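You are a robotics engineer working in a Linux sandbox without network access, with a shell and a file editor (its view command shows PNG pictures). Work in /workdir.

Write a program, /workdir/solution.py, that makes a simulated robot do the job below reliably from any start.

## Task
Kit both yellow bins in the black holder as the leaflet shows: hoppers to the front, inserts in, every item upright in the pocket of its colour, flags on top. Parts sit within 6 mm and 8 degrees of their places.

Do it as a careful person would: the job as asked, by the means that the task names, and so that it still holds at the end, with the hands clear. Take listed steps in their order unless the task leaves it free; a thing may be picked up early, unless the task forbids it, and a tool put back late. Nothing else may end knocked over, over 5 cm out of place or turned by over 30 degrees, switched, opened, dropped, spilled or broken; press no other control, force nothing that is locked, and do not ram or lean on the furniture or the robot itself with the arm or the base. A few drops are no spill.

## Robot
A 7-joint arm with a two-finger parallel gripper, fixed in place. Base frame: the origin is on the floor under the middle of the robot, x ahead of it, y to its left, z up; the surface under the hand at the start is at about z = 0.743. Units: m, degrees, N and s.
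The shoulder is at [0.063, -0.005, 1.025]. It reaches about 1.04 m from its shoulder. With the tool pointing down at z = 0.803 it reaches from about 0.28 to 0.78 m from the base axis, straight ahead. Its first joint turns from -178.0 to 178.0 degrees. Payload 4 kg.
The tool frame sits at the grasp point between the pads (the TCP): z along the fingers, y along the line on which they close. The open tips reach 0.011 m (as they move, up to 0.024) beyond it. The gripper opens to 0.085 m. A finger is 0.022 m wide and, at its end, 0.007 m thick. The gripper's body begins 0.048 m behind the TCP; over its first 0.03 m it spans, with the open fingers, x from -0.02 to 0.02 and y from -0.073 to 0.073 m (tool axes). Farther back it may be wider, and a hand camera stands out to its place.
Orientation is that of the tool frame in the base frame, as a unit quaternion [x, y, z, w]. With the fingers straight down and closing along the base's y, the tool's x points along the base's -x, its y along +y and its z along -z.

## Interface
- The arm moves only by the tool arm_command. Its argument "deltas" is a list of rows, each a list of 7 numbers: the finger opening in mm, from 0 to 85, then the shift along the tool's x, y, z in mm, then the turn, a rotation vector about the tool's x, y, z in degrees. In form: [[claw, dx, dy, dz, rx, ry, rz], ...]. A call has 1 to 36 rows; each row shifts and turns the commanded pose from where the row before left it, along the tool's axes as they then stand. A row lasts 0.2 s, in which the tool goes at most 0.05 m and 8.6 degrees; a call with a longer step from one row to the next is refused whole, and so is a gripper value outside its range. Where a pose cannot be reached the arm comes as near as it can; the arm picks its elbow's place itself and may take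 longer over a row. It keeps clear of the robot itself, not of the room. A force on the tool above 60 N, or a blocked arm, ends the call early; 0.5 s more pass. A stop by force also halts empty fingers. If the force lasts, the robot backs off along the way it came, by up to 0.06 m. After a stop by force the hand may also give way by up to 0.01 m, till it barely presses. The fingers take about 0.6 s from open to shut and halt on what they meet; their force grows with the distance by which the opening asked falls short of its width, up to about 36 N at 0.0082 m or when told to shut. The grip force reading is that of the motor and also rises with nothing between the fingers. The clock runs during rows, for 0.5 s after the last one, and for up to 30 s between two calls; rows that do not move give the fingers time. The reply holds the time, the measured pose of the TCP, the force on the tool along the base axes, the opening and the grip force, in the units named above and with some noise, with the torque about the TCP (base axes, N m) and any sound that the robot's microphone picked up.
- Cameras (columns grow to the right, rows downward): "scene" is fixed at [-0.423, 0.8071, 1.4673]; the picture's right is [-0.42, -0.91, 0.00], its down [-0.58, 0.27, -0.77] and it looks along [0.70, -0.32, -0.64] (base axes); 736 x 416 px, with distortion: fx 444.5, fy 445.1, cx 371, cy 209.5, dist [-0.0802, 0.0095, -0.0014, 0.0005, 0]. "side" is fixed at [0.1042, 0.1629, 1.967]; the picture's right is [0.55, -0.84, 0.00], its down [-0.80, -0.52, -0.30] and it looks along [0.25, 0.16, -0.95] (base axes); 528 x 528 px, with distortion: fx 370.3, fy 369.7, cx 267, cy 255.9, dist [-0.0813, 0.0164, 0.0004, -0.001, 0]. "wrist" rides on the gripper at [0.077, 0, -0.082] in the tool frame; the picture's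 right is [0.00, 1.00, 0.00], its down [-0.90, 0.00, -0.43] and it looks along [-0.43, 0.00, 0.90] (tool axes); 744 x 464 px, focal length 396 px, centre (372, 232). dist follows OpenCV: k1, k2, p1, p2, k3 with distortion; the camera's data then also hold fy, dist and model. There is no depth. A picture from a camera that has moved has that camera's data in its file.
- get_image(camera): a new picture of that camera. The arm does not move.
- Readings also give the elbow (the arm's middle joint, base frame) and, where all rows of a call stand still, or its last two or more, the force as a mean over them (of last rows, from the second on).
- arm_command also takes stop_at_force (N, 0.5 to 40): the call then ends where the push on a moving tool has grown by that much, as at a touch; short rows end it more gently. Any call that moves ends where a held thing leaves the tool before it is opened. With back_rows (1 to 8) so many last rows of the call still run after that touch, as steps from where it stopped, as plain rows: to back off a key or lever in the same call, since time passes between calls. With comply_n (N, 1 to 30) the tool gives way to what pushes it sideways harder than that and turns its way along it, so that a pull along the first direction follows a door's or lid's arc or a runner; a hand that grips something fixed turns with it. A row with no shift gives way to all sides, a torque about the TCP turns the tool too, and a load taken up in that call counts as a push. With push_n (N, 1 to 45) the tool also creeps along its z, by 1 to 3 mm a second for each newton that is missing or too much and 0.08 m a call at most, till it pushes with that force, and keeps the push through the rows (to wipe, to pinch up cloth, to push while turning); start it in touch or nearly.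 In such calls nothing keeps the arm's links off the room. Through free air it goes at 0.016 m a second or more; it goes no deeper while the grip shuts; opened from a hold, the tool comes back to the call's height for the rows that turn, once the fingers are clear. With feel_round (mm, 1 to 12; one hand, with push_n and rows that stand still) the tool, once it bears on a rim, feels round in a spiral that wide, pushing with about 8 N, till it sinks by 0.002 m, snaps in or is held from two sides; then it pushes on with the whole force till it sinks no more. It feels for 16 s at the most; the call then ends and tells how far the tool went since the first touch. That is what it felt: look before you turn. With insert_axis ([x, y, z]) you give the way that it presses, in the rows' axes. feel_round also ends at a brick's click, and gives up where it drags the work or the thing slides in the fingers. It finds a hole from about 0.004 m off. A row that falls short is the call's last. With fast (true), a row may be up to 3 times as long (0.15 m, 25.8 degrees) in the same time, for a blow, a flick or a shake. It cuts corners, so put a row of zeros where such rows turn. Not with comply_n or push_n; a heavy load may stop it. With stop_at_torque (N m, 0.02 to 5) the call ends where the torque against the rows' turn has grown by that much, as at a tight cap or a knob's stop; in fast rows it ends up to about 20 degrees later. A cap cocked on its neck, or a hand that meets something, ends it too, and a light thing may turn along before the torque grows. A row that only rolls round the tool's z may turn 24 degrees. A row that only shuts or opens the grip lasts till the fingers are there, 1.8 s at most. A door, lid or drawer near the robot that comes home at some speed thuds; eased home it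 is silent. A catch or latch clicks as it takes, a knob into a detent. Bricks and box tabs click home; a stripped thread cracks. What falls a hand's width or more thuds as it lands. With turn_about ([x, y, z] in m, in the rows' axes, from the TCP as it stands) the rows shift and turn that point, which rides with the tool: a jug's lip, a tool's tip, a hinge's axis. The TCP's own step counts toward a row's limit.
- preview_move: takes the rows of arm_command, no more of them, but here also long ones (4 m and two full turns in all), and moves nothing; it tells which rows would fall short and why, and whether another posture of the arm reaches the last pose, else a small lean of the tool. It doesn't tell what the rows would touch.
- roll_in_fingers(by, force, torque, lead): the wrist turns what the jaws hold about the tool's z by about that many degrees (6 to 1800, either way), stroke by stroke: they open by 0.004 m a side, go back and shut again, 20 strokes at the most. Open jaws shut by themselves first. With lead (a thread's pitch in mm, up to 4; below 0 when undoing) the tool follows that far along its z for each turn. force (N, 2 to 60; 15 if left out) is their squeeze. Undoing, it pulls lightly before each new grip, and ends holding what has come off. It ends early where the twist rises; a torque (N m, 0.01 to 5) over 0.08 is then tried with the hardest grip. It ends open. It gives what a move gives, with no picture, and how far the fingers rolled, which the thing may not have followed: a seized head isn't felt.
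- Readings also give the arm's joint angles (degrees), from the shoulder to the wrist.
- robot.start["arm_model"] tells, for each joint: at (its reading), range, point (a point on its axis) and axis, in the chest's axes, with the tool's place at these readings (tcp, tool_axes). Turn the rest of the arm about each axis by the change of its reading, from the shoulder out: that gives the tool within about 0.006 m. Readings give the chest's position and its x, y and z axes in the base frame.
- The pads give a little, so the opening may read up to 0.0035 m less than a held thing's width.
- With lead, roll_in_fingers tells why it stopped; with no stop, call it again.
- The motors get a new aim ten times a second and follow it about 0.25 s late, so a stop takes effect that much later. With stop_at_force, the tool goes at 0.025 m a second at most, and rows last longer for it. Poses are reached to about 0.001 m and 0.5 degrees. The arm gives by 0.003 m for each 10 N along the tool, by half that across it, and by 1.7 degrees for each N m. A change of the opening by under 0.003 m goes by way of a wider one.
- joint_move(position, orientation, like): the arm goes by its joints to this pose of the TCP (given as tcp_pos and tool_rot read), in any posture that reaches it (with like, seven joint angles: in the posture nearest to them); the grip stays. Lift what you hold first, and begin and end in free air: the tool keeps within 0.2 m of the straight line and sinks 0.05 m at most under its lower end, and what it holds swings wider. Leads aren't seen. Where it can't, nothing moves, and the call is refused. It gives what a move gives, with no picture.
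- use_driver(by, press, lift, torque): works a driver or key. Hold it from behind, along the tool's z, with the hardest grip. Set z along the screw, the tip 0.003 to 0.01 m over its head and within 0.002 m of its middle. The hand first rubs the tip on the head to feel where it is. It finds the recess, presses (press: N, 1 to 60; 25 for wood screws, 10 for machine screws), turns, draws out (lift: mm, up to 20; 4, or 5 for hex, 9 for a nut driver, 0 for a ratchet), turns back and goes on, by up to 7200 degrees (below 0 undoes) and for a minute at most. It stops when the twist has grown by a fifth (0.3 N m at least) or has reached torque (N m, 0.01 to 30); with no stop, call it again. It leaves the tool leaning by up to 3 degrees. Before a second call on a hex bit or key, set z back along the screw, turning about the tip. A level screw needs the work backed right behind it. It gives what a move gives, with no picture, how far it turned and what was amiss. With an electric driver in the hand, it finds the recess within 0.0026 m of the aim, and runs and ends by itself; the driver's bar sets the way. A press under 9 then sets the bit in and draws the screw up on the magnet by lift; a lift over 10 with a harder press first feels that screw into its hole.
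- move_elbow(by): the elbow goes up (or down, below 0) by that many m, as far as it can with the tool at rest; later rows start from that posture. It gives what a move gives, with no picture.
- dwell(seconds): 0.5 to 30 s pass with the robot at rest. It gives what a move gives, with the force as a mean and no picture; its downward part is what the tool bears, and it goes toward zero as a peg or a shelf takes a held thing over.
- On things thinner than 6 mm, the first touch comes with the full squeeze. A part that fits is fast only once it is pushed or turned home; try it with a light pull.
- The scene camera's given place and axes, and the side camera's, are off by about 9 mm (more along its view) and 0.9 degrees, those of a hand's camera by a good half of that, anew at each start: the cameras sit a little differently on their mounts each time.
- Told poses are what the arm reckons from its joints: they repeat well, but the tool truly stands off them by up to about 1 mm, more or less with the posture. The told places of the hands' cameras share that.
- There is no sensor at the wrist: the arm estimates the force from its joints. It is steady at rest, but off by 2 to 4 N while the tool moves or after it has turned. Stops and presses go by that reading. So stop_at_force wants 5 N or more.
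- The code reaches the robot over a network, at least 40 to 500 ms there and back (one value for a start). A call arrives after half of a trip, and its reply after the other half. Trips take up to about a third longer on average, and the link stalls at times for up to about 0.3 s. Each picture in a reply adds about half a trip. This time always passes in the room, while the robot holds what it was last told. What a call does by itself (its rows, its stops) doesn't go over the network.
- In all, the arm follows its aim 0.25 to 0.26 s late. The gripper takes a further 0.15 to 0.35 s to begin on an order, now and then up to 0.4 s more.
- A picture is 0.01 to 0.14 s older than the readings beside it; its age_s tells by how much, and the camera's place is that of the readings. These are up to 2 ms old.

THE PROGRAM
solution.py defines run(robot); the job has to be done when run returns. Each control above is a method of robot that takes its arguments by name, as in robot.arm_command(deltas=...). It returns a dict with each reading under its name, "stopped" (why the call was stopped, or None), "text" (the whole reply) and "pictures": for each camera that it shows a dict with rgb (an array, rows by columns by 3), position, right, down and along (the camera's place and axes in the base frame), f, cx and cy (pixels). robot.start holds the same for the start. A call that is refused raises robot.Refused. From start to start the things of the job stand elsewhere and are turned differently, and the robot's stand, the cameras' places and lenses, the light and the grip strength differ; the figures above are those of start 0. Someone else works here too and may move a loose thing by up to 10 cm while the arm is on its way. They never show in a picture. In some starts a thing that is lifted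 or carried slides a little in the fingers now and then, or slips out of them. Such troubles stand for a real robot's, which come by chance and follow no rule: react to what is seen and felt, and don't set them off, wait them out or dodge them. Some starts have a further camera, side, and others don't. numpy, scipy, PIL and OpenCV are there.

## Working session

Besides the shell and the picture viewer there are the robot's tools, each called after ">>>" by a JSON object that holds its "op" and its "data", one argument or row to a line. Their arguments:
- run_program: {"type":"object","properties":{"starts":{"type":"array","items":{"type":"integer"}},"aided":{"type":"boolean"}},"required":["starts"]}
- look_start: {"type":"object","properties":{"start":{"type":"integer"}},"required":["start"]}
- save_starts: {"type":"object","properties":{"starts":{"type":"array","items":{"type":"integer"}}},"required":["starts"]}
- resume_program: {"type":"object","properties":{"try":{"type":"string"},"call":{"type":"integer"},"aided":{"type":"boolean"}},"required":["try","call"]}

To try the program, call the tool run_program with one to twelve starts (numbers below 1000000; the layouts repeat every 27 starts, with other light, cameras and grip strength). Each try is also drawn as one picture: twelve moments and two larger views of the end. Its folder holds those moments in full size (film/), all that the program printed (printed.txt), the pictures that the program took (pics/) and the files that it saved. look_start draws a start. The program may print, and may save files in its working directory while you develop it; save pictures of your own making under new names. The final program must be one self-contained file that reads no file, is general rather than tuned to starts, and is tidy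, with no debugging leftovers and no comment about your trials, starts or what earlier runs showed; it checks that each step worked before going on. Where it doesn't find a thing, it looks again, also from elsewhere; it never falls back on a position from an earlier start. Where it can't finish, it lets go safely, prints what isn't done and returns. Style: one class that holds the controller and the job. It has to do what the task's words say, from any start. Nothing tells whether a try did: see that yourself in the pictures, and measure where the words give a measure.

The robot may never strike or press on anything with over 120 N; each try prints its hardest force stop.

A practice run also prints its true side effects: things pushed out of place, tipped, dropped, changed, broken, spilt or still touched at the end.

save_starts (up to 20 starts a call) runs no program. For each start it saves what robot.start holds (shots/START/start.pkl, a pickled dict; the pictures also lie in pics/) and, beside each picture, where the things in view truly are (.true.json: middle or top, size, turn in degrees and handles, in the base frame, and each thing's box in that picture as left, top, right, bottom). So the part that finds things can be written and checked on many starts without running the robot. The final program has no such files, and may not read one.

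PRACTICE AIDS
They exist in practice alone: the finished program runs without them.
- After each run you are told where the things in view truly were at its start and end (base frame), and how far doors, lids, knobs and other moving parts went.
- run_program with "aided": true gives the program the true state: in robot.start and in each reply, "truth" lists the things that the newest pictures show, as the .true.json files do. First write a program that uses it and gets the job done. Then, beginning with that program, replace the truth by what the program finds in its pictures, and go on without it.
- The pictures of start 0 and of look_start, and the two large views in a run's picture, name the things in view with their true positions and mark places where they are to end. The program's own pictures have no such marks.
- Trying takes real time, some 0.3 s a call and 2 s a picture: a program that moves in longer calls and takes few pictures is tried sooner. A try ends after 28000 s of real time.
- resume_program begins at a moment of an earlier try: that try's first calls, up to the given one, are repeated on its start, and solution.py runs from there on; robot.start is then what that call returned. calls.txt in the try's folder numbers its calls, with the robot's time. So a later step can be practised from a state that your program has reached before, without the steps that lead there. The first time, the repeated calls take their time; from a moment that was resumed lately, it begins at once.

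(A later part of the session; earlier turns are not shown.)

View /workdir/dev/m.png

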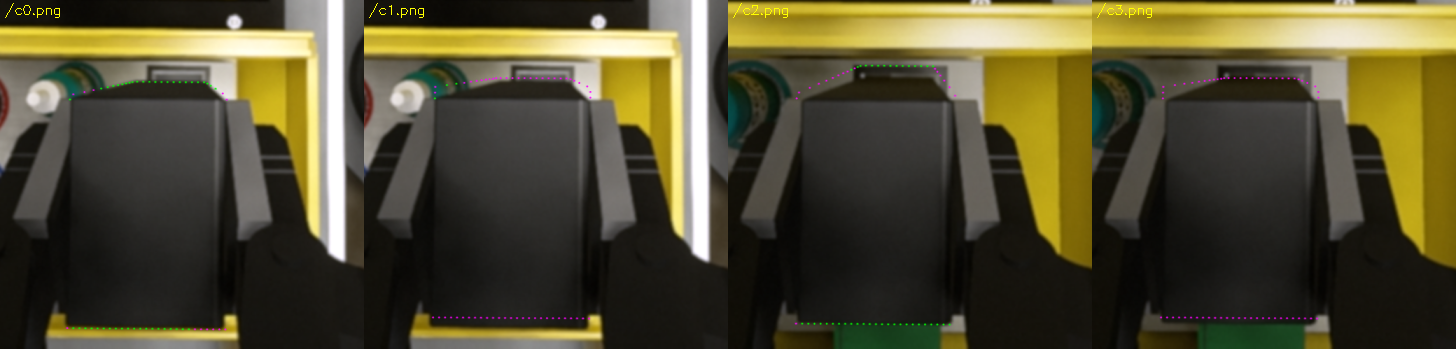

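```bash
cd /workdir/dev && wc -l p*.py && cat p4_job.py
```

```text
  311 p1_head.py
  167 p2_motion.py
  346 p3_vision.py
  508 p4_job.py
   29 prof.py
 1361 total
    # ---------------------------------------------------------------- looking around

    def look(self, point, yaw, tilt=25, distance=500):
        """Aims the wrist camera at a point, as nearly as asked. Returns the view in a list, or an empty one."""
        for more, aside in sorted(product((0, 10, 20, 30, -15), range(-90, 91, 15)),
                                  key=lambda change: abs(change[0]) + .4 * abs(change[1])):
            turned = downward(yaw + aside, tilt + more)
            tool = self.raised(shift(*point - apply(turned @ self.mount, (0, 0, distance))) @ turned)
            if self.distance(self.hand(tool, self.gap), self.known()) > 15 and self.travel(tool):
                return [self.picture()]
        return []

    def find_holder(self):
        """Looks about for the holder, and then straight at what may be it, until it shows plainly."""
        holder = self.holder
        for azimuth in sorted((45, 20, -10, -45, 80), key=lambda angle: abs(angle - .7 * bearing(self.tool[:2, 3]))):
            centre = turn(z=azimuth) @ shift(520, 0, self.table)
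            for _ in range(3):
                views, holder.pose = self.look(centre[:3, 3], bearing(centre[:2, 3])), None
                score = self.find(holder, views, centre, (330, 330), least=.25, spread=LEVEL)
                if holder.pose is None:
                    break
                holder.pose[2, 3] = self.table
                if score > SURE and norm((holder.pose - centre)[:2, 3]) < 90:
                    if holder.pose[:2, 1] @ holder.pose[:2, 3] < 0:
                        holder.pose = holder.pose @ shift(y=-8) @ turn(z=180)
                    holder.done = True
                    return views
                centre = holder.pose
        raise RuntimeError("the holder isn't to be seen")

    def sweep(self, stations):
        """Views of the bench from some stations (x, y, yaw, tilt) in the holder's frame."""
        self.fingers(OPEN)
        heading = bearing(self.holder.pose[:2, 1])
        return [view for x, y, yaw, tilt in stations
                for view in self.look(apply(self.holder.pose, (x, y, 0)), heading + yaw, tilt)]

    def find_standing(self, things, views):
        """Searches the whole bench for those of the things that aren't known yet."""
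        centre = self.holder.pose @ shift(*BENCH_MIDDLE)
        for thing in things:
            rack = self.racks.get(thing.kind)
            if thing.pose is not None or rack and rack.pose is None:
                continue
            if rack:
                slots = [posed(thing, pose) for pose in self.stages(thing)]
                scores = [self.fit(body, views, NUDGED, reaches=(4, 2)) for body in slots]
                thing.pose = slots[np.argmax(scores)].pose if max(scores, default=0) > .3 else None
            elif thing.kind == "bin":
                self.find(thing, views, centre @ shift(400 * np.sign(thing.seat[0, 3])), (300, 360))
            else:
                self.find(thing, views, centre, BENCH_HALF)

    def survey(self):
        """Finds everything on the bench, and with it how the wrist camera sits on its mount."""
        views = self.find_holder() + self.sweep(STATIONS[0])
        self.calibrate([self.holder], views, (24, 16, 10, 5))
        self.find_standing(self.inserts, views)
        self.calibrate(self.known(), views, (5, 3, 2))
        order = self.bins + self.things
        self.find_standing(order, views)
        for stations in STATIONS[1:]:
            if len(self.known()) < len(self.things):
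                more = self.sweep(stations)
                self.find_standing(order, more)
                views += more
                self.find_standing(order, views)
        self.calibrate(self.known(self.leaflet), views, (3, 2, 2))

    @staticmethod
    def lose(thing):
        thing.last, thing.pose, thing.done = thing.pose, None, False

    def shows(self, thing, views):
        """Whether the views show a thing where its model is, or very near."""
        return self.fit(thing, views, NUDGED, reaches=(4, 2)) > (.52 if thing.kind == "bin" else .3)

    def follow(self, thing, views):
        """Measures anew where a thing sits in its play, and takes along the items and flags that are in it."""
        before = thing.pose
        self.fit(thing, views)
        (score, count), shifted, thing.pose = self.agreement(thing, views), thing.pose, before
        if score > max(.4, self.fit(thing, views, NUDGED, reaches=(6, 4, 2)) + .12) and count > 80:
            thing.pose = shifted
        for part in self.items + self.flags:
            if part.parent is thing and part.done:
                part.pose = thing.pose @ inv(before) @ part.pose

    def recheck(self, views):
        """Forgets the places of loose things that should show in these views but don't."""
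        for thing in self.bins + self.inserts:
            if thing.done and views:
                self.follow(thing, views)
        fixed = [self.holder, self.leaflet] + [part.parent for part in self.parts if part.done]
        for thing in self.known(*fixed):
            if self.agreement(thing, views)[1] > 60 and not self.shows(thing, views):
                self.lose(thing)

    def locate(self, thing, views, centre, extent):
        """Searches views for a lost thing: where it was, standing elsewhere, lying, or propped on something."""
        score, rack = .5, self.racks.get(thing.kind)
        if thing.last is not None:
            thing.pose = thing.last
            if self.seated(thing, 12):
                thing.pose = thing.parent.pose @ thing.seat
            score = self.fit(thing, views, reaches=(4, 2)) + .1
            if self.seated(thing) and self.shows(thing, views):
                score = max(score, SURE)
            if score < .6 or not self.stable(thing):
                score, thing.pose = .5, None
        if score < CERTAIN and rack and rack.pose is not None:
            racked = [shift(z=RACK_FLOOR)] + rests(thing, (90, 180), rack.high[2:])
            score = self.find(thing, views, rack.pose, (75, 30), racked, score)
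        if score < CERTAIN:
            flat = rests(thing, {"anchor": (0, 87), "flag": (0, 90, 180)}.get(thing.kind, (0, 90)))
            score = self.find(thing, views, centre, extent, flat, score)
        if score < SURE:
            propped = rests(thing, (20,)) if thing.bulky else rests(thing, (90, 0, 60, 30), (20, 39, 0))
            self.find(thing, views, centre, extent, propped, score + .1, LOOSE)
        if thing.pose is not None and thing.kind in MARKS:
            self.tell_ends(thing, views)

    def search(self, thing):
        """Looks for a lost thing, and for what else has moved: around its last place, then all over the bench."""
        rounds = [(stations, shift(*BENCH_MIDDLE), BENCH_HALF) for stations in STATIONS]
        if thing.last is not None:
            x, y, _ = apply(inv(self.holder.pose), middle(posed(thing, thing.last)))
            rounds.insert(0, ([(x, y, yaw, tilt) for yaw, tilt in ALL_ROUND], shift(x, y), (260, 260)))
        for stations, centre, extent in rounds:
            views = self.sweep(stations)
            self.recheck(views)
            for lost in self.things if views else ():
                if lost.pose is None and (lost is thing or lost.last is not None):
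                    self.locate(lost, views, self.holder.pose @ centre, extent)
            if thing.pose is not None:
                return
        thing.last = None

    # ---------------------------------------------------------------- planning

    @staticmethod
    def holds(thing, tilt, depth):
        """The ways to hold a thing with this tilt to its axis: the tool's pose in its frame, width and cost."""
        length, places = HOLDS[thing.kind]
        sine, cosine = np.sin(np.radians(abs(tilt))), np.cos(np.radians(tilt))
        if depth:
            length, places = (depth - 5 * abs(cosine) - 6 * (1 - sine)) / sine, LYING_HOLDS[thing.kind]
        holds = [(shift(x, y, tips + length * cosine + 9 * sine) @ downward(yaw + side, tilt)
                  @ shift(z=length - finger_reach(width)), width, 11 * (not depth and tips > places[0][2]))
                 for x, y, tips, yaw, width in places for side in (0, 180)]
        if depth and thing.kind == "flag":
            holds += [(shift(z=21) @ turn(y=90) @ shift(z=-31) @ grip, 40, 0) for grip, _, _ in holds]
        return holds

    def access(self, thing, pose, grip, gap):
        """The tool's way up from a thing at `pose`, first straight, then back if need be, and its merit; or None."""
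        body, tool = posed(thing, pose), pose @ grip
        low = self.joints(tool) if tool[2, 2] < -.3 and abs(tool[2, 1]) < .6 else None
        if low is None or any(norm(to_step(inv(place.pose @ place.grip) @ tool)) < 16 for place in self.blocked):
            return None
        hand, others = self.hand(tool, gap), self.known(thing)
        if apply(tool, hand.wire)[:, 2].min() < self.table + 1.5 or self.distance(hand, [body], 1) < 1:
            return None
        room = self.distance(hand, others, 10)
        rise = np.array([0, 0, 1]) - tool[2, 1] * tool[:3, 1]
        clear = shift(*LIFT * rise) @ tool
        inward = turn(z=bearing(self.shoulder - apply(tool, (0, 0, -WRIST_TO_TCP))))[:3, 0]
        for back in (0, 20, 40, 60, 80) if room >= 1 and self.joints(clear) is not None else ():
            above = shift(*back * inward) @ self.raised(tool, [body])
            high = self.joints(above)
            if high is None or np.abs(low - high).max() > 75:
                continue
            for at in np.linspace(clear, above, 6 if back else 3):
                bodies = [posed(hand, at)] + [posed(thing, at @ inv(grip))] * (back > 0)
                room = min(self.distance(one, others, room) for one in bodies)
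            merit = room - .02 * np.abs(low[[4, 6]]).sum() - .1 * norm(tool[:2, 3] - middle(body)[:2])
            merit -= .05 * back + 40 * abs(tool[2, 1]) + .01 * norm((pose - thing.pose)[:2, 3])
            place = SimpleNamespace(pose=pose, grip=grip, gap=gap, rise=rise, above=above, merit=merit, final=False)
            return place if room >= 1 else None
        return None

    def plans(self, thing, goals, steepest=180, source=None):
        """Yields ways to take a thing from where it is, or from `source`, to one of the goals; upright holds first."""
        spins = range(0, 360, 15 if thing.kind in RADIUS else 180 if thing.kind in ("carton", "flag") else 360)
        starts = [(thing.pose if source is None else source) @ turn(z=spin) for spin in spins]
        depths, tilts = (DEPTHS, LYING_TILTS) if lies(thing, starts[0]) else ((0,), TILTS)
        tilts = sorted({sign * tilt for tilt in tilts for sign in (1, -1) if tilt <= steepest}, key=abs)
        for cant, depth, tilt in product(CANTS if thing.kind == "bin" else (0,), depths, tilts):
            for square, width, cost in self.holds(thing, tilt, depth):
                grip, gap = canted(square, cant), width + (10 if depth else 18) + cant / 2
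                start = best_of(self.access(thing, pose, grip, gap) for pose in starts)
                goal = start and best_of(self.access(thing, pose, grip, width + 7 + cant / 2) for pose in goals
                                         if not cant or self.access(thing, pose, square, width + 7))
                if goal:
                    merit = start.merit + goal.merit - .3 * abs(tilt) + .05 * tilt - cost
                    yield SimpleNamespace(thing=thing, tilt=tilt, depth=depth, cant=cant, width=width,
                                          cost=cost, start=start, goal=goal, merit=merit)

    def plan(self, thing, goals, steepest=180):
        """The best of the first ways to take a thing to one of the goals, or None."""
        def early(way):
            return (way.depth, way.cant) == (first.depth, first.cant) and abs(way.tilt) <= abs(first.tilt) + 20

        ways = self.plans(thing, goals, steepest)
        first = next(ways, None)
        return best_of([first, *takewhile(early, ways)])

    def stages(self, thing):
        """Poses within easy reach where a thing can be set down upright and out of the way, to be taken anew."""
        rack = self.racks.get(thing.kind)
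        if rack:
            slots = product((-SLOTS[thing.kind], SLOTS[thing.kind]), range(0, 360, 30 if thing.kind in RADIUS else 180))
            poses = [rack.pose @ shift(x, 0, RACK_FLOOR) @ turn(z=yaw) for x, yaw in slots if rack.pose is not None]
            return [pose for pose in poses if self.distance(posed(thing, pose), self.known(thing, rack)) > 6]
        if thing.kind == "bin":
            backwards = self.holder.pose @ thing.seat @ shift(y=-11) @ turn(z=180)
            if self.distance(posed(thing, backwards), self.known(thing, self.holder)) > 6:
                return [backwards] + self.free_spots(thing)
        return self.free_spots(thing)

    def free_spots(self, thing, rest=np.eye(4)):
        """Resting poses on the bench, in each turn those with most room that aren't far from the thing."""
        cell, corner = 5, self.holder.pose @ shift(*np.subtract(BENCH_MIDDLE, BENCH_HALF))
        free = np.pad(np.ones([2 * half // cell - 3 for half in BENCH_HALF[::-1]], np.uint8), 2)
        to_edge = cv2.distanceTransform(free, cv2.DIST_L2, 5)
        for other in self.known(thing) + [posed(one, self.holder.pose @ one.seat) for one in self.bins]:
            paint(free, apply(inv(corner) @ other.pose, other.wire) / cell, 0)
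        room = cell * np.minimum(cv2.distanceTransform(free, cv2.DIST_L2, 5), 3 + to_edge / 3)
        spots = apply(corner, np.dstack([*np.indices(free.shape)[::-1] * cell, 0 * free]))[..., :2]
        reach = norm(spots - self.shoulder[:2], axis=2)
        room_needed = np.where((reach > 360) & (reach < 680 + thing.high[1]), 15, np.inf)
        poses = []
        for yaw in range(0, 360, 30):
            turned = turn(z=yaw) @ rest
            left = cv2.erode(room, paint(np.zeros((71, 71), np.uint8), apply(turned, thing.wire) / cell + 35, 1))
            merit = (left >= room_needed) * (200 + np.minimum(left, 60) - norm(spots - middle(thing)[:2], axis=2) / 15)
            best = islice(peaks(merit, max(0, merit.max() - 30), 12), 6)
            poses += [corner @ shift(u * cell, v * cell) @ turned for u, v in best]
        return poses

    def route(self, thing):
        """A plan that brings a thing to its seat, or to a spot from where it can be brought there; or None."""
        seat = [thing.parent.pose @ thing.seat]
        plan = self.plan(thing, seat, 45)
        if not plan:
            stages = [pose for pose in self.stages(thing) if any(self.plans(thing, seat, 30, pose))]
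            plan = self.plan(thing, stages) or self.plan(thing, seat)
            if not plan and lies(thing, thing.pose):
                spots = [pose for rest in rests(thing, (90,)) for pose in self.free_spots(thing, rest)[::2]]
                plan = self.plan(thing, [pose for pose in spots if any(self.plans(thing, stages + seat, 60, pose))])
        if plan:
            plan.goal.final = plan.goal.pose is seat[0]
        return plan

    def clearing(self, thing, plan):
        """A plan for an item that the seated thing would hit or shut in, or that keeps the hand from it; or None."""
        waiting = [item for item in self.items if item.pose is not None and not item.done and item is not thing]
        start, thing.pose = thing.pose, thing.parent.pose @ thing.seat
        close = [item for item in waiting if (gap := self.distance(thing, [item], 40)) < 5
                 or gap < 40 and all(way.cost for way in self.plans(item, self.stages(item), 30))]
        thing.pose = start
        for item in () if plan or close else [item for item in waiting if self.distance(thing, [item], 150) < 150]:
            start, item.pose = item.pose, None
            if self.route(thing):
                close.append(item)
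            item.pose = start
        return next(filter(None, (self.plan(item, self.stages(item)) for item in close)), None)

    def drag_plan(self, thing):
        """A way to draw a fallen thing towards the open under the shut finger tips, or None."""
        others, top = self.known(thing), middle(thing) + (0, 0, 200)
        top[2] -= min(200, self.cast(top, np.array([[0., 0, -1]]), [thing])[0][0])
        least = min(0, self.distance(thing, others)) - 1
        ways = []
        for angle in (-20, 0, 20, 160, 180, 200) if thing.kind in RADIUS else range(0, 360, 20):
            way = DRAG * turn(z=bearing(thing.pose[:2, 2]) + angle)[:3, 0]
            path = [posed(thing, shift(*share * way) @ thing.pose) for share in (0, .3, .65, 1)]
            if self.margin(path[-1]) > 50 and all(self.distance(body, others) > least for body in path):
                merit = self.distance(path[-1], others, 100) - .3 * abs(norm(middle(path[-1]) - self.shoulder) - 600)
                ways.append(SimpleNamespace(way=way, path=path, merit=merit))
        for plan in sorted(ways, key=lambda way: -way.merit):
            for tilt, yaw in product((0, 20, -20, 40), range(0, 360, 15)):
                grip = inv(thing.pose) @ shift(*top + (0, 0, 8)) @ downward(yaw, tilt) @ shift(z=-finger_reach(0))
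                if all(self.access(thing, body.pose, grip, 0) for body in plan.path):
                    plan.start = self.access(thing, thing.pose, grip, 0)
                    return plan
        return None

    # ---------------------------------------------------------------- handling

    @staticmethod
    def seated(thing, slack=4.5):
        if thing.parent is None or thing.parent.pose is None:
            return False
        off = inv(thing.parent.pose @ thing.seat) @ thing.pose
        twist = {"bin": 1, "insert": 1, "carton": 2, "flag": 2}.get(thing.kind, 0) * bearing(off[:2, 0])
        return norm(off[:3, 3]) < slack and lean(off) < 6 and abs(wrap(twist)) < 10

    def pick(self, thing, plan):
        """Comes down on a thing, looking at it on the way, grips it and lifts it. A hold that fails stays blocked."""
        start = plan.start
        self.blocked.append(start)
        self.fingers(start.gap)
        if not self.travel(start.above):
            raise RuntimeError(f"{thing.name}: the arm has no free way there")
        thing.pose = start.pose
        for height, options in ((LIFT, {}), (0, {"stop_at_force": 8})):
            self.confirm(thing, start.pose, RESTING, .35)
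            if not self.move(shift(*height * start.rise) @ thing.pose @ start.grip, **options):
                self.lose(thing)
                raise RuntimeError(f"{thing.name}: the hand was stopped on the way down")
        self.confirm(thing, start.pose, NUDGED, .15)
        self.fingers(max(0, plan.width - (10 if thing.bulky or plan.depth else 7)))
        if abs(self.opening - plan.width) > 3.5:
            self.fingers(start.gap)
            self.lose(thing)
            raise RuntimeError(f"{thing.name}: not gripped as meant")
        self.blocked.pop()
        self.held, self.grip, thing.width = thing, self.gripped(thing, start.grip), self.opening
        self.move(shift(*LIFT * start.rise) @ self.tool, 12)
        self.move(start.above)

    def confirm(self, thing, expected, spread, least):
        """Measures where a thing stands, if a new picture shows it, and makes sure that it hasn't been moved."""
        before, views = thing.pose, [self.picture()]
        if self.agreement(thing, views)[1] < 30:
            return
        if self.fit(thing, views, spread) < least or norm(middle(thing) - middle(posed(thing, expected))) > 7:
            thing.pose = before
            self.lose(thing)
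            raise RuntimeError(f"{thing.name}: not where it was")

    def gripped(self, thing, grip):
        """The tool's pose in the frame of a thing that the jaws have centred and squared, and that sags in them."""
        step = to_step(inv(thing.pose @ grip) @ self.tool) * (1, 0, 1, 0, 1, 0)
        return canted(grip, SAG * abs(grip[:3, 3] @ grip[:3, 1])) @ to_pose(step)

    def aim(self, thing, place, expected):
        """Sees where the seat is and how the held thing has slid or swung. Returns the tool's pose in its frame."""
        view = self.picture()
        tool = view.hand.pose
        best, best_pose = .25, tool @ inv(expected)
        for swing, slide in product(SWINGS + (WIDE_SWINGS if thing.kind in LYING_HOLDS else ()), SLIDES):
            if best > SURE and not slide:
                break
            grip, pads = shift(z=slide) @ expected, shift(z=5 + slide / 2)
            if thing.kind == "bin":
                grip, spreads = canted(grip, swing), [HANGING]
            else:
                grip, spreads = grip @ pads @ turn(y=swing) @ inv(pads), [SWINGING] if swing else [SLIDING, SWINGING]
            doubt = .12 if swing else (.045 if thing.kind in ("carton", "can") else .1) * bool(slide)
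            for spread in spreads:
                thing.pose = tool @ inv(grip)
                score = self.fit(thing, [view], spread, tool @ pads, (12, 8, 5, 3, 2))
                score -= doubt + .02 * (spread is SWINGING)
                if score > best:
                    best, best_pose = score, thing.pose
        thing.pose = best_pose
        if place.final and thing.parent is not self.holder:
            self.follow(thing.parent, [view])
            place.pose = thing.parent.pose @ thing.seat
        return inv(thing.pose) @ tool

    def lower(self, thing, place, grip, aside):
        """Lowers the held thing onto its place, or a little beside it. Returns how far short of it the thing stops."""
        tool = shift(*aside) @ place.pose @ grip
        if self.move(shift(z=LIFT) @ tool, stop_at_force=10):
            *swung, slid = (grip @ inv(self.aim(thing, place, grip)))[:3, 3]
            if norm(swung) < 6.5 + norm(aside):
                tool = shift(z=np.clip(-slid, 0, 12)) @ tool
                bottom = shift(z=-2 - max(0, (tool - place.pose @ self.grip)[2, 3])) @ tool
                self.move(shift(z=LIFT - 14) @ tool, stop_at_force=10)
                self.move(bottom, 5, stop_at_force=14)
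        return self.tool[2, 3] - tool[2, 3]

    def ease_in(self, depth):
        """Gets a flag off its socket's rim: by a second push or, if it doesn't sink, by feeling round."""
        rim = self.tool[2, 3]
        self.move(shift(z=-depth) @ self.tool, 5, stop_at_force=14)
        if rim - self.tool[2, 3] < 5:
            self.press(self.tool, 10, feel_round=4)

    def put(self, thing, place):
        """Carries the held thing over a place, sets it down, lets it go and looks at it. Tells if it is down."""
        if not self.travel(place.above):
            return False
        across, rim = self.tool[:3, 1], np.inf
        for x, y in TRIES:
            change = inv(self.grip) @ self.aim(thing, place, self.grip)
            if place.final and lean(change) > (25 if thing.kind == "bin" else 15):
                return False
            if lean(change) > 3 and not self.move(place.above @ change):
                return False
            short = self.lower(thing, place, self.grip @ change, x * np.cross((0, 0, 1), across) + y * across)
            if thing.kind == "flag" and self.reply["stopped"] and 8 < short < 30:
                rim = self.tool[2, 3]
                self.ease_in(short + 2)
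                short -= rim - self.tool[2, 3]
            sunk = 11 < rim - self.tool[2, 3] < INSERT_TOP
            if short < (8 if thing.kind in ("bin", "flag") else 15) + 6 * sunk:
                break
            rim = self.tool[2, 3]
            self.move(shift(z=LIFT) @ self.tool, 15)
            self.move(place.above @ change)
        else:
            return False
        self.let_go(place.gap)
        self.move(place.above)
        thing.pose, thing.done, views = place.pose, place.final, [self.picture()]
        if place.final and thing.parent.kind == "insert":
            self.follow(thing.parent, views)
        if not self.shows(thing, views):
            self.lose(thing)
        return True

    def let_go(self, gap):
        thing, self.held = self.held, None
        thing.pose = self.tool @ inv(self.grip)
        self.fingers(gap)
        self.move(shift(z=LIFT) @ self.tool, 15)

    def withdraw(self):
        """Eases down whatever is still held until it bears, lets it go, and takes the hand up clear."""
        try:
            if self.held:
                thing = self.held
                height = apply(self.tool, self.load(self.tool)[0].wire)[:, 2].min() - self.table - 2
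                self.move(shift(z=-height) @ self.tool, 10, stop_at_force=8)
                self.let_go(thing.width + 7)
                self.lose(thing)
            self.move(self.raised(self.tool))
        except (RuntimeError, self.robot.Refused) as trouble:
            print(f"Withdrawing: {trouble}")

    def drag(self, thing, plan):
        """Presses lightly on a fallen thing and draws it along the bench."""
        self.fingers(0)
        if not self.travel(plan.start.above):
            self.blocked.append(plan.start)
            raise RuntimeError(f"{thing.name}: the arm has no free way there")
        if self.move(thing.pose @ plan.start.grip, stop_at_force=8):
            self.move(shift(z=-14) @ self.tool, 2, stop_at_force=6)
            if self.reply["stopped"]:
                self.press(shift(*plan.way) @ self.tool, 7)
        self.move(shift(z=PASSING_HEIGHT) @ self.tool)
        self.lose(thing)

    def transfer(self, thing, plan):
        """Moves a thing as planned. Where that fails, it is set down in the open or where it came from."""
        self.pick(thing, plan)
        if not self.put(thing, plan.goal):
            self.blocked.append(plan.goal)
            spots = self.stages(thing) if thing.kind in LYING_HOLDS else ()
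            spot = best_of(self.access(thing, pose, self.grip, plan.start.gap) for pose in spots)
            self.put(thing, spot or plan.start)
            raise RuntimeError(f"{thing.name}: couldn't be set down there")

    def deliver(self, thing):
        """Brings a thing to its seat; it is sought, freed, stood up and taken anew as need be."""
        self.blocked = []
        for _ in range(9):
            try:
                for one in self.things:
                    if one.pose is None and (one is thing or one.last is not None):
                        self.search(one)
                if thing.pose is None:
                    print(f"{thing.name}: not to be seen")
                    return
                thing.done = thing.done or self.seated(thing)
                if thing.done:
                    return
                plan = self.route(thing)
                plan = self.clearing(thing, plan) or plan
                if plan:
                    self.transfer(plan.thing, plan)
                elif lies(thing, thing.pose) and (plan := self.drag_plan(thing)):
                    self.drag(thing, plan)
                else:
                    print(f"{thing.name}: no way to take it")
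                    return
            except (RuntimeError, self.robot.Refused) as trouble:
                print(trouble)
                self.withdraw()

    def work(self):
        """Does the leaflet's steps in order. Only in the last round does it go on past a step that isn't complete."""
        try:
            self.survey()
            for last_round in (False, False, True):
                for step in (self.bins, self.inserts, self.items, self.flags):
                    for thing in step:
                        if thing.parent.done:
                            self.deliver(thing)
                    if not last_round and not all(thing.done for thing in step):
                        break
                self.recheck(self.sweep([(0, 0, yaw, tilt) for yaw, tilt in ALL_ROUND]))
                if all(thing.done for thing in self.parts):
                    print("Both kits are complete.")
                    return
        except Exception as trouble:
            print(f"Stopping: {trouble}")
            self.withdraw()
        print("Not done:", ", ".join(thing.name for thing in self.parts if not thing.done))


def run(robot):
    Kitter(robot).work()
```

```bash
cd /workdir/dev && cat p1_head.py p2_motion.py
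```

```text
"""Kits two bins in their holder as the leaflet shows: bins, inserts, items, flags.

Every thing is modelled as a few coloured convex solids. The same models serve to find things in
the wrist camera's pictures, to measure how they sit in the hand and to plan free moves.
Lengths are in mm, angles in degrees, poses are 4 x 4 matrices in the base frame. A thing's own
frame lies under its foot, with x to the right and y to the back as it stands in the finished kit.
"""
from itertools import islice, product, takewhile
from types import SimpleNamespace

import cv2
import numpy as np
from scipy.spatial import ConvexHull, cKDTree
from scipy.spatial.transform import Rotation

inv, norm = np.linalg.inv, np.linalg.norm

# The leaflet. For each kit: its bay's x, its insert, its flag and its items with their pockets.
KITS = (
    (-86, "white", "red", (
        ("bottle", "purple", -37, 0), ("bottle", "teal", 37, 0),
        ("cartridge", "red", 28, 66), ("can", "blue", -28, 66),
        ("carton", "green", -28, -66), ("carton", "black", 28, -66))),
    (86, "blue", "green", (
        ("anchor", "steel", -37, 0), ("anchor", "steel", 37, 0),
        ("cartridge", "white", -28, -66), ("can", "orange", 28, -66),
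        ("carton", "brown", -28, 66), ("carton", "pink", 28, 66))),
)
SLOTS = {"anchor": 30, "flag": 40}
RADIUS = {"can": 20, "cartridge": 17.5, "bottle": 13, "anchor": 6}
BAY_FLOOR, BIN_FLOOR, POCKET_FLOOR, RACK_FLOOR = 6, 3.6, 4.5, 6
INSERT_TOP, POST_TOP, SOCKET_DEPTH = 30, 125, 16

# How things are held: the length of pad in use, and the places (x, y, the tips' height, yaw, width).
# An item's higher places are for where the knuckles have to stay above a bin's rim.
HOLDS = {
    "bin": (24, [(x, y, 95, 90, 11) for x in (-65.5, 65.5) for y in range(-114, 91, 34)]
            + [(x, 115.3, 95, 0, 14.5) for x in (-35, 0, 35)]),
    "insert": (18, [(0, 0, 92, 0, 22), (0, 0, 92, 90, 18)]),
    "carton": (18, [(0, 0, z, yaw, width) for z in (88, 98) for yaw, width in ((0, 28), (90, 40))]),
    "can": (18, [(0, 0, 95, 0, 39)]),
    "cartridge": (15, [(0, 0, z, 0, 35) for z in (88, 97)]),
    "bottle": (10, [(0, 0, z, 0, 16) for z in (89, 95)]),
    "anchor": (10, [(0, 0, 115.5, 0, 12)]),
    "flag": (10, [(0, 0, 26, 0, 6), (0, 0, 30, 90, 44)]),
}
TILTS = (0, 10, 20, 30, 45, 60)
# A bin that is out of reach otherwise is taken with the fingers leaning across its wall; it tips as they shut.
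CANTS = (0, 10, 20)
# The same for things that have fallen over. The pads then reach past the thing's axis by one of the depths.
LYING_HOLDS = {
    "carton": [(0, 0, z, yaw, width) for z in (80, 45, 10) for yaw, width in ((0, 28), (90, 40))],
    "can": [(0, 0, z, 0, 39) for z in (85, 50, 15)],
    "cartridge": [(0, 0, z, 0, 35) for z in (85, 50, 15)],
    "bottle": [(0, 0, z, 0, 25.5) for z in (58, 35, 10)],
    "anchor": [(0, 0, z, 0, 12) for z in (66, 45, 15)],
    "flag": [(0, 0, z, 90, 44) for z in (20, 25)],
}
LYING_TILTS, DEPTHS = (30, 45, 60, 70, 90, 110, 130), (12, 7, 2.5)
# Where to set a thing down, try after try: this far beside its place, along the pads and across them.
TRIES = ((0, 0), (0, 0), (4, 0), (-4, 0), (0, 2.5), (0, -2.5), (8, 0), (-8, 0))

# Hue, its tolerance, least and greatest saturation.
COLOURS = {
    "yellow": (52, 11, .42, 1), "orange": (17, 8, .6, 1), "red": (2, 10, .5, 1),
    "brown": (28, 7, .42, .8), "wood": (33, 7, .36, .75), "pink": (338, 14, .3, .75),
    "purple": (277, 22, .3, 1), "blue": (220, 15, .35, 1), "teal": (177, 17, .35, 1),
    "green": (128, 28, .33, 1),
}

# Points on a can's silver ring and bottom, and on a carton's white labels.
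MARKS = {
    "can": [(r * np.cos(a), r * np.sin(a), z) for r, z in ((20, 91), (12, 0)) for a in np.radians(range(0, 360, 15))],
    "carton": list(product(range(-12, 13, 4), (-14, 14), range(78, 95, 4))),
}

# Rounds of places to look at, in the holder's frame: x, y, and the tool's yaw and tilt.
STATIONS = (
    ((-480, 30, 0, 25), (-170, -20, 0, 25), (170, -20, 0, 25), (480, 30, 0, 25),
     (300, 120, -90, 25), (0, 80, -90, 10), (0, 330, 0, 60), (0, 80, 90, 10), (-300, 120, 90, 25)),
    ((-420, -60, 40, 10), (-200, -130, 0, 0), (0, -130, 0, 0), (200, -130, 0, 0), (420, -60, -40, 10)),
    ((450, 200, 0, 40), (220, 200, 0, 40), (0, 160, 0, 40), (-220, 200, 0, 40), (-450, 200, 0, 40)),
)
ALL_ROUND = ((-75, 5), (0, 40), (0, 10), (75, 5))
BENCH_MIDDLE, BENCH_HALF = (0, 180), (700, 360)

# The arm and the hand.
UPPER_ARM, FOREARM, WRIST_TO_TCP = 420.8, 314.3, 309.5
DRAWN_IN = (5, 0, 78, 0, 85)
OPEN = 85.0
SAG = .025
PASSING_HEIGHT, LIFT, DRAG = 180, 50, 70
CAMERA_TILT = 25.476
CAMERA_AT = (76.9, 0, -81.7)
JOINT_LIMITS = 130, 115, 90, 142, 140, 110, 160
MAST, MAST_HEAD = (-60, 167), np.linspace((-42, 226, 1522), (-4, 144, 1522), 4)

# How far a fit may shift and turn a thing.
FIXED = 1e-4
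RESTING, NUDGED = (20, 20, FIXED, FIXED, FIXED, 20), (1, 1, FIXED, FIXED, FIXED, .5)
LEVEL, LOOSE = (20, 20, 20, FIXED, FIXED, 20), (20, 20, 20, 20, 20, 20)
SLIDING, SWINGING, HANGING = (2, .3, 3, .5, FIXED, .5), (2, .3, 3, .5, 3, .5), (2, .6, 1, 2, 2, 1)
# From where the fits of a held thing start.
SLIDES, SWINGS, WIDE_SWINGS = (0, -5, 8, 16, 23), (0, 5, -5, 11, -11, 18, -18), (26, -26, 35, -35)
# Shares of a thing's outline that the pictures bear out.
SURE, CERTAIN = .72, .86


def shift(x=0.0, y=0.0, z=0.0):
    pose = np.eye(4)
    pose[:3, 3] = x, y, z
    return pose


def turn(x=0.0, y=0.0, z=0.0):
    """The turn by a rotation vector."""
    pose = np.eye(4)
    pose[:3, :3] = cv2.Rodrigues(np.radians([x, y, z]))[0]
    return pose


def to_pose(step):
    return shift(*step[:3]) @ turn(*step[3:])


def to_step(pose):
    return np.r_[pose[:3, 3], Rotation.from_matrix(pose[:3, :3]).as_rotvec(degrees=True)]


def apply(pose, points):
    return np.asarray(points) @ pose[:3, :3].T + pose[:3, 3]


def wrap(angle):
    return (angle + 180) % 360 - 180


def bearing(vector):
    return np.degrees(np.arctan2(vector[1], vector[0]))


def lean(pose):
    """The angle between a frame's z and the vertical."""
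    return np.degrees(np.arccos(np.clip(pose[2, 2], -1, 1)))


def lies(thing, pose):
    return thing.kind in LYING_HOLDS and lean(pose) > 45


def downward(yaw, tilt=0.0):
    """The tool pointing down, its camera on the side `yaw`, the fingers swung by `tilt` that way."""
    return turn(z=yaw) @ turn(y=-tilt) @ turn(x=180)


def canted(grip, angle):
    """A hold on a wall with the fingers swung across the wall, towards the thing's middle."""
    across, pads = grip[:3, 1], apply(grip, (0, 0, 10))
    axis = np.sign(pads @ across) * np.cross((0, 0, 1), across)
    return shift(*pads) @ turn(*angle * axis) @ shift(*-pads) @ grip


def ramp(value, zero, one):
    return np.clip((value - zero) / (one - zero), 0, 1)


def solid(colour, points):
    """The convex hull of some points, with its face planes and with points along its edges."""
    points = np.array(list(points), float)
    hull = ConvexHull(points)
    edges = {tuple(sorted(np.delete(face, k))) for i, face in enumerate(hull.simplices) for k in range(3)
             if hull.equations[i, :3] @ hull.equations[hull.neighbors[i, k], :3] < .9999}
    wire = np.vstack([np.linspace(points[a], points[b], int(norm(points[a] - points[b]) / 5) + 2)
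                      for a, b in edges])
    centre = (points.min(0) + points.max(0)) / 2
    return SimpleNamespace(
        colour=colour, points=points[hull.vertices], wire=np.unique(wire.round(1), axis=0),
        planes=np.unique(hull.equations.round(5), axis=0),
        centre=centre, radius=norm(points - centre, axis=1).max())


def box(colour, xs, ys, zs):
    return solid(colour, product(xs, ys, zs))


def prism(colour, xs, outline):
    return solid(colour, ((x, y, z) for x in xs for y, z in outline))


def lathe(colour, profile, x=0, y=0, sides=24):
    angles = np.linspace(0, 2 * np.pi, sides, endpoint=False)
    return solid(colour, ((x + r * np.cos(a), y + r * np.sin(a), z) for r, z in profile for a in angles))


def finger_reach(gap):
    """How far the finger tips stand beyond the TCP at this opening."""
    return 11 + .92 * (np.sqrt(57.1 ** 2 - (gap / 2 - 4.9) ** 2) - 43)


def hand_solids(gap):
    """The two pads, then the rest of the fingers, the gripper's body, the wrist and the camera."""
    tip, half = finger_reach(gap), gap / 2
    pad = [(s * x, z) for s in (-1, 1) for x, z in ((11, -38), (11, -6), (10.2, -3), (8, -.8), (5, 0))]
    solids = [solid("black", ((x, s * (half + y), tip + z) for x, z in pad for y in (0, 7.4))) for s in (-1, 1)]
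    for s in (-1, 1):
        back = ((7, -4), (12, -6), (14, -37), (7, -37))
        joint = ((0, -38), (14, -36), (31, -48), (31, -58), (0, -52))
        solids.append(prism("black", (-8, 8), [(s * (half + y), tip + z) for y, z in back]))
        solids.append(prism("black", (-14, 14), [(s * (half + y), tip + z) for y, z in joint]))
        solids.append(prism("black", (-20, 20), [(s * (half + 2), tip - 41), (s * (half + 14), tip - 41),
                                                 (s * (half + 31), tip - 58), (s * 66, -80), (s * 8, -80)]))
    return solids + [
        box("black", (-20, 20), (-40, 40), (-80, -48)), box("black", (-38, 38), (-66, 66), (-105, -78)),
        lathe("black", ((50, -320), (50, -100)), sides=12), box("black", (30, 102), (-48, 48), (-135, -80))]


def shape(kind, colour):
    """The solids of a thing."""
    if kind == "can":
        return [lathe(colour, ((18.5, 0), (19.8, 1), (19.8, 92), (19.4, 122.5), (18.2, 126), (15, 128)))]
    if kind == "cartridge":
        return [lathe(colour, ((16.5, 0), (17.4, 1), (17.4, 111), (15, 115), (8, 118))),
                lathe("black", ((7.7, 118), (7.7, 133)))]
    if kind == "bottle":
        return [lathe(colour, ((11.5, 0), (12.7, 1.5), (12.7, 80), (8, 87.5))),
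                lathe("white", ((8, 87.5), (8, 103.7), (4, 106.5))),
                lathe("white", ((4.2, 106.5), (3.1, 122)), sides=12)]
    if kind == "anchor":
        return [lathe(colour, ((5, 0), (5.9, 1.5), (5.9, 129), (5.2, 130))), lathe(colour, ((12, 100), (12, 102.5))),
                lathe(colour, ((10.2, 102.5), (10.2, 113)), sides=12)]
    if kind == "carton":
        return [box(colour, (-20, 20), (-14, 14), (0, 118))]
    if kind == "flag":
        return [box(colour, (-21.8, 21.8), (-3, 3), (18.2, 41.2)), box(colour, (-5, 5), (-3, 3), (1.2, 18.2))]
    if kind == "flag rack":
        return [box(colour, (-70, 70), (-25, 25), (0, 22))]
    if kind == "anchor rack":
        return [box(colour, (-50, 50), (-20, 20), (0, 40))]
    if kind == "holder":
        return [box(colour, (-169.5, 169.5), (-134.5, 126.5), (0, 18))]
    if kind == "insert":
        ring = (INSERT_TOP, INSERT_TOP + .3)
        solids = [box(colour, (-57, 57), (-102, 102), (0, INSERT_TOP)),
                  box(colour, (-9, 9), (-11, 11), (INSERT_TOP, POST_TOP))]
        for item, tint, x, y in next(kit[3] for kit in KITS if kit[1] == colour):
            tint = "white" if tint in ("steel", "white") else "pale " + tint
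            solids.append(box(tint, (x - 26.75, x + 26.75), (y - 20.75, y + 20.75), ring) if item == "carton" else
                          lathe(tint, [(RADIUS[item] + 6.75, z) for z in ring], x, y, 32))
        return solids
    if kind == "bin":
        wall = ((-104.5, 0), (-139.5, 25), (-145.8, 69), (-130.5, 120), (109, 120), (107.5, 0))
        solids = [box(colour, (-66.7, 66.7), (-104.5, 107.5), (0, BIN_FLOOR)),
                  box("inner " + colour, (-59.5, 59.5), (-104.5, 104.4), (BIN_FLOOR, BIN_FLOOR + .4)),
                  box(colour, (-71, 71), (108.5, 122.8), (115, 126.4))]
        solids += [prism(colour, (-63, 63), outline) for outline in (
            ((104.4, 0), (107.5, 0), (109, 120), (106, 120)),
            ((-104.5, 0), (-139.5, 25), (-137, 27), (-104.5, BIN_FLOOR)),
            ((-139.5, 25), (-145.8, 69), (-142.5, 69), (-137, 27)))]
        for s in (-1, 1):
            solids += [prism(colour, (s * 59.6, s * 64), wall),
                       box(colour, (s * 64, s * 71), (-131, 122.8), (115, 126.4))]
        return solids
    sheet = (("white", 0, ((-210, 0), (210, 0), (210, 300), (-210, 300))),
             ("black", .5, ((-176, 237), (-106, 215), (-126, 167), (-197, 189))),
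             ("yellow", .5, ((-74, 233), (-8, 212), (-9, 196), (-27, 155), (-93, 175), (-94, 188))))
    return [solid(tint, apply(shift(z=4) @ turn(x=-30), [(x, y, z) for x, z in outline for y in (-front, 1)]))
            for tint, front, outline in sheet]


def model(kind, colour, solids=None):
    """A thing. Its pose is None while it isn't known; `last` is then where it was before."""
    solids = solids or shape(kind, colour)
    wire = np.vstack([part.wire for part in solids])
    return SimpleNamespace(kind=kind, colour=colour, name=f"{colour} {kind}", solids=solids, wire=wire,
                           low=wire.min(0), high=wire.max(0), radius=norm(np.ptp(wire, axis=0)) / 2,
                           bulky=np.ptp(wire[:, 0]) > 110, pose=None, last=None, parent=None, done=False)


def posed(thing, pose):
    return SimpleNamespace(**{**vars(thing), "pose": pose})


def middle(thing):
    return apply(thing.pose, (thing.low + thing.high) / 2)


def paint(image, points, value):
    """Fills the hull of some points in an image."""
    return cv2.fillConvexPoly(image, cv2.convexHull(points[:, :2].round().astype(np.int32)), value)


def peaks(image, least, apart):
    """Yields the cells (u, v) of an image's highest peaks, wiping each out."""
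    while image.max() > least:
        peak = cv2.minMaxLoc(image)[3]
        yield peak
        cv2.circle(image, peak, apart, -1, -1)


def rests(thing, angles, heights=(0,)):
    """The poses of a thing that is tipped by these angles, each way, with its lowest point at these heights."""
    axes = ((0, 1), (1, 0), (0, -1), (-1, 0))[:1 if thing.kind in RADIUS else 4 if thing.bulky else 2]
    turns = [turn(angle * x, angle * y) for angle in angles for x, y in (axes if angle % 180 else axes[:1])]
    centre = (0, 0, thing.high[2] / 2)
    return [shift(*-apply(tipped, centre)[:2], height - apply(tipped, thing.wire)[:, 2].min()) @ tipped
            for height in heights for tipped in turns]


def best_of(options):
    return max(filter(None, options), key=lambda option: option.merit, default=None)


class Kitter:
    """The controller and the job."""

    def __init__(self, robot):
        self.robot = robot
        self.held = self.grip = None
        self.read(robot.start)
        self.gap = OPEN
        self.arm = {key: np.array(value, float) for key, value in robot.start["arm_model"].items()}
        self.chest = shift(*np.multiply(robot.start["chest position"], 1000))
        self.shoulder = apply(self.chest, 1000 * np.r_[self.arm["point"][0, :2], self.arm["point"][1, 2]])
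        self.mount = shift(*CAMERA_AT) @ turn(y=-CAMERA_TILT) @ turn(z=90)
        self.correction = np.eye(4)
        self.grey = None
        self.hands = {}
        self.table = 743.0

        self.holder, self.leaflet = model("holder", "black"), model("leaflet", "white")
        self.racks = {kind: model(kind + " rack", "wood") for kind in ("flag", "anchor")}
        self.spare = model("can", "green")
        self.bins, self.inserts, self.items, self.flags = [], [], [], []
        for bay, insert, flag, items in KITS:
            self.bins.append(self.part("bin", "yellow", self.holder, shift(bay, 0, BAY_FLOOR)))
            self.inserts.append(self.part("insert", insert, self.bins[-1], shift(z=BIN_FLOOR)))
            self.flags.append(self.part("flag", flag, self.inserts[-1], shift(z=POST_TOP - SOCKET_DEPTH)))
            self.items += [self.part(kind, colour, self.inserts[-1], shift(x, y, POCKET_FLOOR))
                           for kind, colour, x, y in items]
        self.parts = self.bins + self.inserts + self.items + self.flags
        self.things = [self.holder, self.leaflet, self.spare, *self.racks.values(), *self.parts]
        self.blocked = []

    @staticmethod
    def part(kind, colour, parent, seat):
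        """A thing of the kit, which belongs at `seat` in the frame of `parent`."""
        thing = model(kind, colour)
        thing.parent, thing.seat = parent, seat
        return thing

    def known(self, *but):
        return [thing for thing in self.things if thing.pose is not None and not any(thing is b for b in but)]

    def hand(self, pose, gap):
        gap = round(gap * 5) / 5
        if gap not in self.hands:
            self.hands[gap] = model("hand", "black", hand_solids(gap))
        return posed(self.hands[gap], pose)

    def read(self, reply):
        self.reply = reply
        self.tool = shift(*np.multiply(reply["tcp_pos"], 1000))
        self.tool[:3, :3] = Rotation.from_quat(reply["tool_rot"]).as_matrix()
        self.opening = 1000 * reply["finger_gap"]
        if self.held and self.opening < self.held.width - 2.5:
            thing, self.held = self.held, None
            thing.pose = self.tool @ inv(self.grip)
            self.lose(thing)
            raise RuntimeError(f"{thing.name}: slipped out of the fingers")

    # ---------------------------------------------------------------- reach and room

    def joints(self, pose, swivel=0):
        """The joint angles that reach a pose, elbow up and clear of their limits and of the robot's mast; or None."""
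        x, y, along = pose[:3, :3].T
        wrist = pose[:3, 3] - WRIST_TO_TCP * along - self.shoulder
        span = norm(wrist)
        if not 262 < span < 727:
            return None
        rise = np.arcsin(wrist[2] / span) + np.arccos((span + (UPPER_ARM ** 2 - FOREARM ** 2) / span) / UPPER_ARM / 2)
        out, elbow, up = (turn(*wrist / span * swivel) @ turn(z=bearing(wrist)))[:3, :3].T
        upper = np.cos(rise) * out + np.sin(rise) * up
        fore = (wrist - UPPER_ARM * upper) / FOREARM
        links = self.shoulder + np.vstack([np.linspace(UPPER_ARM * upper, end, 12) for end in (np.zeros(3), wrist)])
        if norm(links[:, :2] - MAST, axis=1).min() < 101 or norm(links[:, None] - MAST_HEAD, axis=2).min() < 124:
            return self.joints(pose, swivel + 20) if span > 520 and swivel < 60 else None
        heading = bearing(upper if swivel else wrist)
        out, side, _ = turn(z=heading)[:3, :3].T
        hinge = np.cross(fore, along)
        angles = np.array([
            heading, bearing((upper[2], upper @ out)), bearing((elbow @ side, np.cross(elbow, side) @ upper)),
            np.degrees(np.arccos(upper @ fore)), bearing((elbow @ hinge, np.cross(hinge, elbow) @ fore)),
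            bearing((fore @ along, norm(hinge))), bearing((-hinge @ y, hinge @ x))])
        if abs(angles[4]) > 100:
            angles[4:] = wrap(angles[4:] * (1, -1, 1) + (180, 0, 180))
        locked = abs(angles[5]) < 12 and abs(angles[4]) > 50
        return angles if not locked and (np.abs(angles) < JOINT_LIMITS).all() else None

    def forward(self, angles):
        """The tool's pose at these joint angles."""
        pose = shift(*1000 * self.arm["tcp"])
        pose[:3, :3] = self.arm["tool_axes"].T
        for point, axis, change in list(zip(1000 * self.arm["point"], self.arm["axis"], angles - self.arm["at"]))[::-1]:
            pose = shift(*point) @ turn(*axis * change) @ shift(*-point) @ pose
        return self.chest @ pose

    @staticmethod
    def distance(body, others, far=20.0):
        """The gap between a body and the nearest of some others, `far` at the most."""
        gap = far
        for other in others:
            if norm(middle(body) - middle(other)) > body.radius + other.radius + far:
                continue
            for a, b in ((body, other), (other, body)):
                points = apply(inv(b.pose) @ a.pose, a.wire)
                points = points[((points > b.low - far) & (points < b.high + far)).all(1)]
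                for part in b.solids if len(points) else ():
                    gap = min(gap, (points @ part.planes[:, :3].T + part.planes[:, 3]).max(1).min())
        return gap

    def load(self, tool):
        """The hand, and what it holds, with the tool at this pose."""
        bodies = [self.hand(tool, self.opening if self.held else self.gap)]
        return bodies + [posed(self.held, tool @ inv(self.grip))] if self.held else bodies

    def raised(self, tool, bodies=None):
        """The pose straight above `tool` at which the hand and its load pass over all that stands on the bench."""
        lowest = min(apply(body.pose, body.wire)[:, 2].min() for body in bodies or self.load(tool))
        return shift(z=max(0, self.table + PASSING_HEIGHT - lowest)) @ tool

    # ---------------------------------------------------------------- moving

    def move(self, goal, step=30.0, **options):
        """Takes the tool along a straight line. Tells whether it got there."""
        way = to_step(inv(self.tool) @ goal)
        count = int(max(norm(way[:3]) / step, norm(way[3:]) / 6)) + 1
        path = [to_pose(way * share) for share in np.linspace(0, 1, min(count, 35) + 1)]
        rows = [[self.gap, *to_step(inv(a) @ b).round(5).tolist()] for a, b in zip(path, path[1:] + path[-1:])]
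        self.read(self.robot.arm_command(deltas=rows, **options))
        return not self.reply["stopped"] and norm(to_step(inv(goal) @ self.tool)) < 5

    def press(self, goal, force, **options):
        """Takes the tool slowly to a pose while it pushes down with this force."""
        self.move(goal, 5, push_n=force, insert_axis=(-self.tool[2, :3]).tolist(), **options)

    def fingers(self, gap):
        if gap != self.gap:
            self.gap = min(float(gap), OPEN)
            self.read(self.robot.arm_command(deltas=[[self.gap, 0, 0, 0, 0, 0, 0]] * 3))

    def free_way(self, start, end):
        """Whether the tool keeps near the straight line, and clear, as the joints go from one posture to another."""
        tools = [self.forward(angles) for angles in np.linspace(start, end, int(np.abs(end - start).max() / 4) + 3)]
        path = np.array([tool[:3, 3] for tool in tools])
        if norm(path - np.linspace(path[0], path[-1], len(path)), axis=1).max() > 170:
            return False
        others = self.known(self.held)
        return path[:, 2].min() > min(path[[0, -1], 2]) - 40 and all(
            self.distance(body, others, 8) >= 8 for tool in tools[1:-1] for body in self.load(tool))

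    def travel(self, goal):
        """Swings the arm through free air to a pose; if need be in legs, drawn in. Tells whether it got there."""
        end = self.joints(goal)
        for legs, drawn in [(1, 0), *product((2, 3, 5), (0, .3, .6, 1))] if end is not None else ():
            stops = np.linspace(self.reply["joint angles"], end, legs + 1)
            stops[1:-1, 1:6] += drawn * (DRAWN_IN - stops[1:-1, 1:6])
            if not all(map(self.free_way, stops, stops[1:])):
                continue
            try:
                for angles, pose in zip(stops[1:], [*map(self.forward, stops[1:-1]), goal]):
                    self.read(self.robot.joint_move(position=(pose[:3, 3] / 1000).tolist(), like=angles.tolist(),
                                                    orientation=Rotation.from_matrix(pose[:3, :3]).as_quat().tolist()))
                    if self.reply["stopped"]:
                        raise RuntimeError("the arm was stopped on its way")
                return True
            except self.robot.Refused:
                continue
        return False
```

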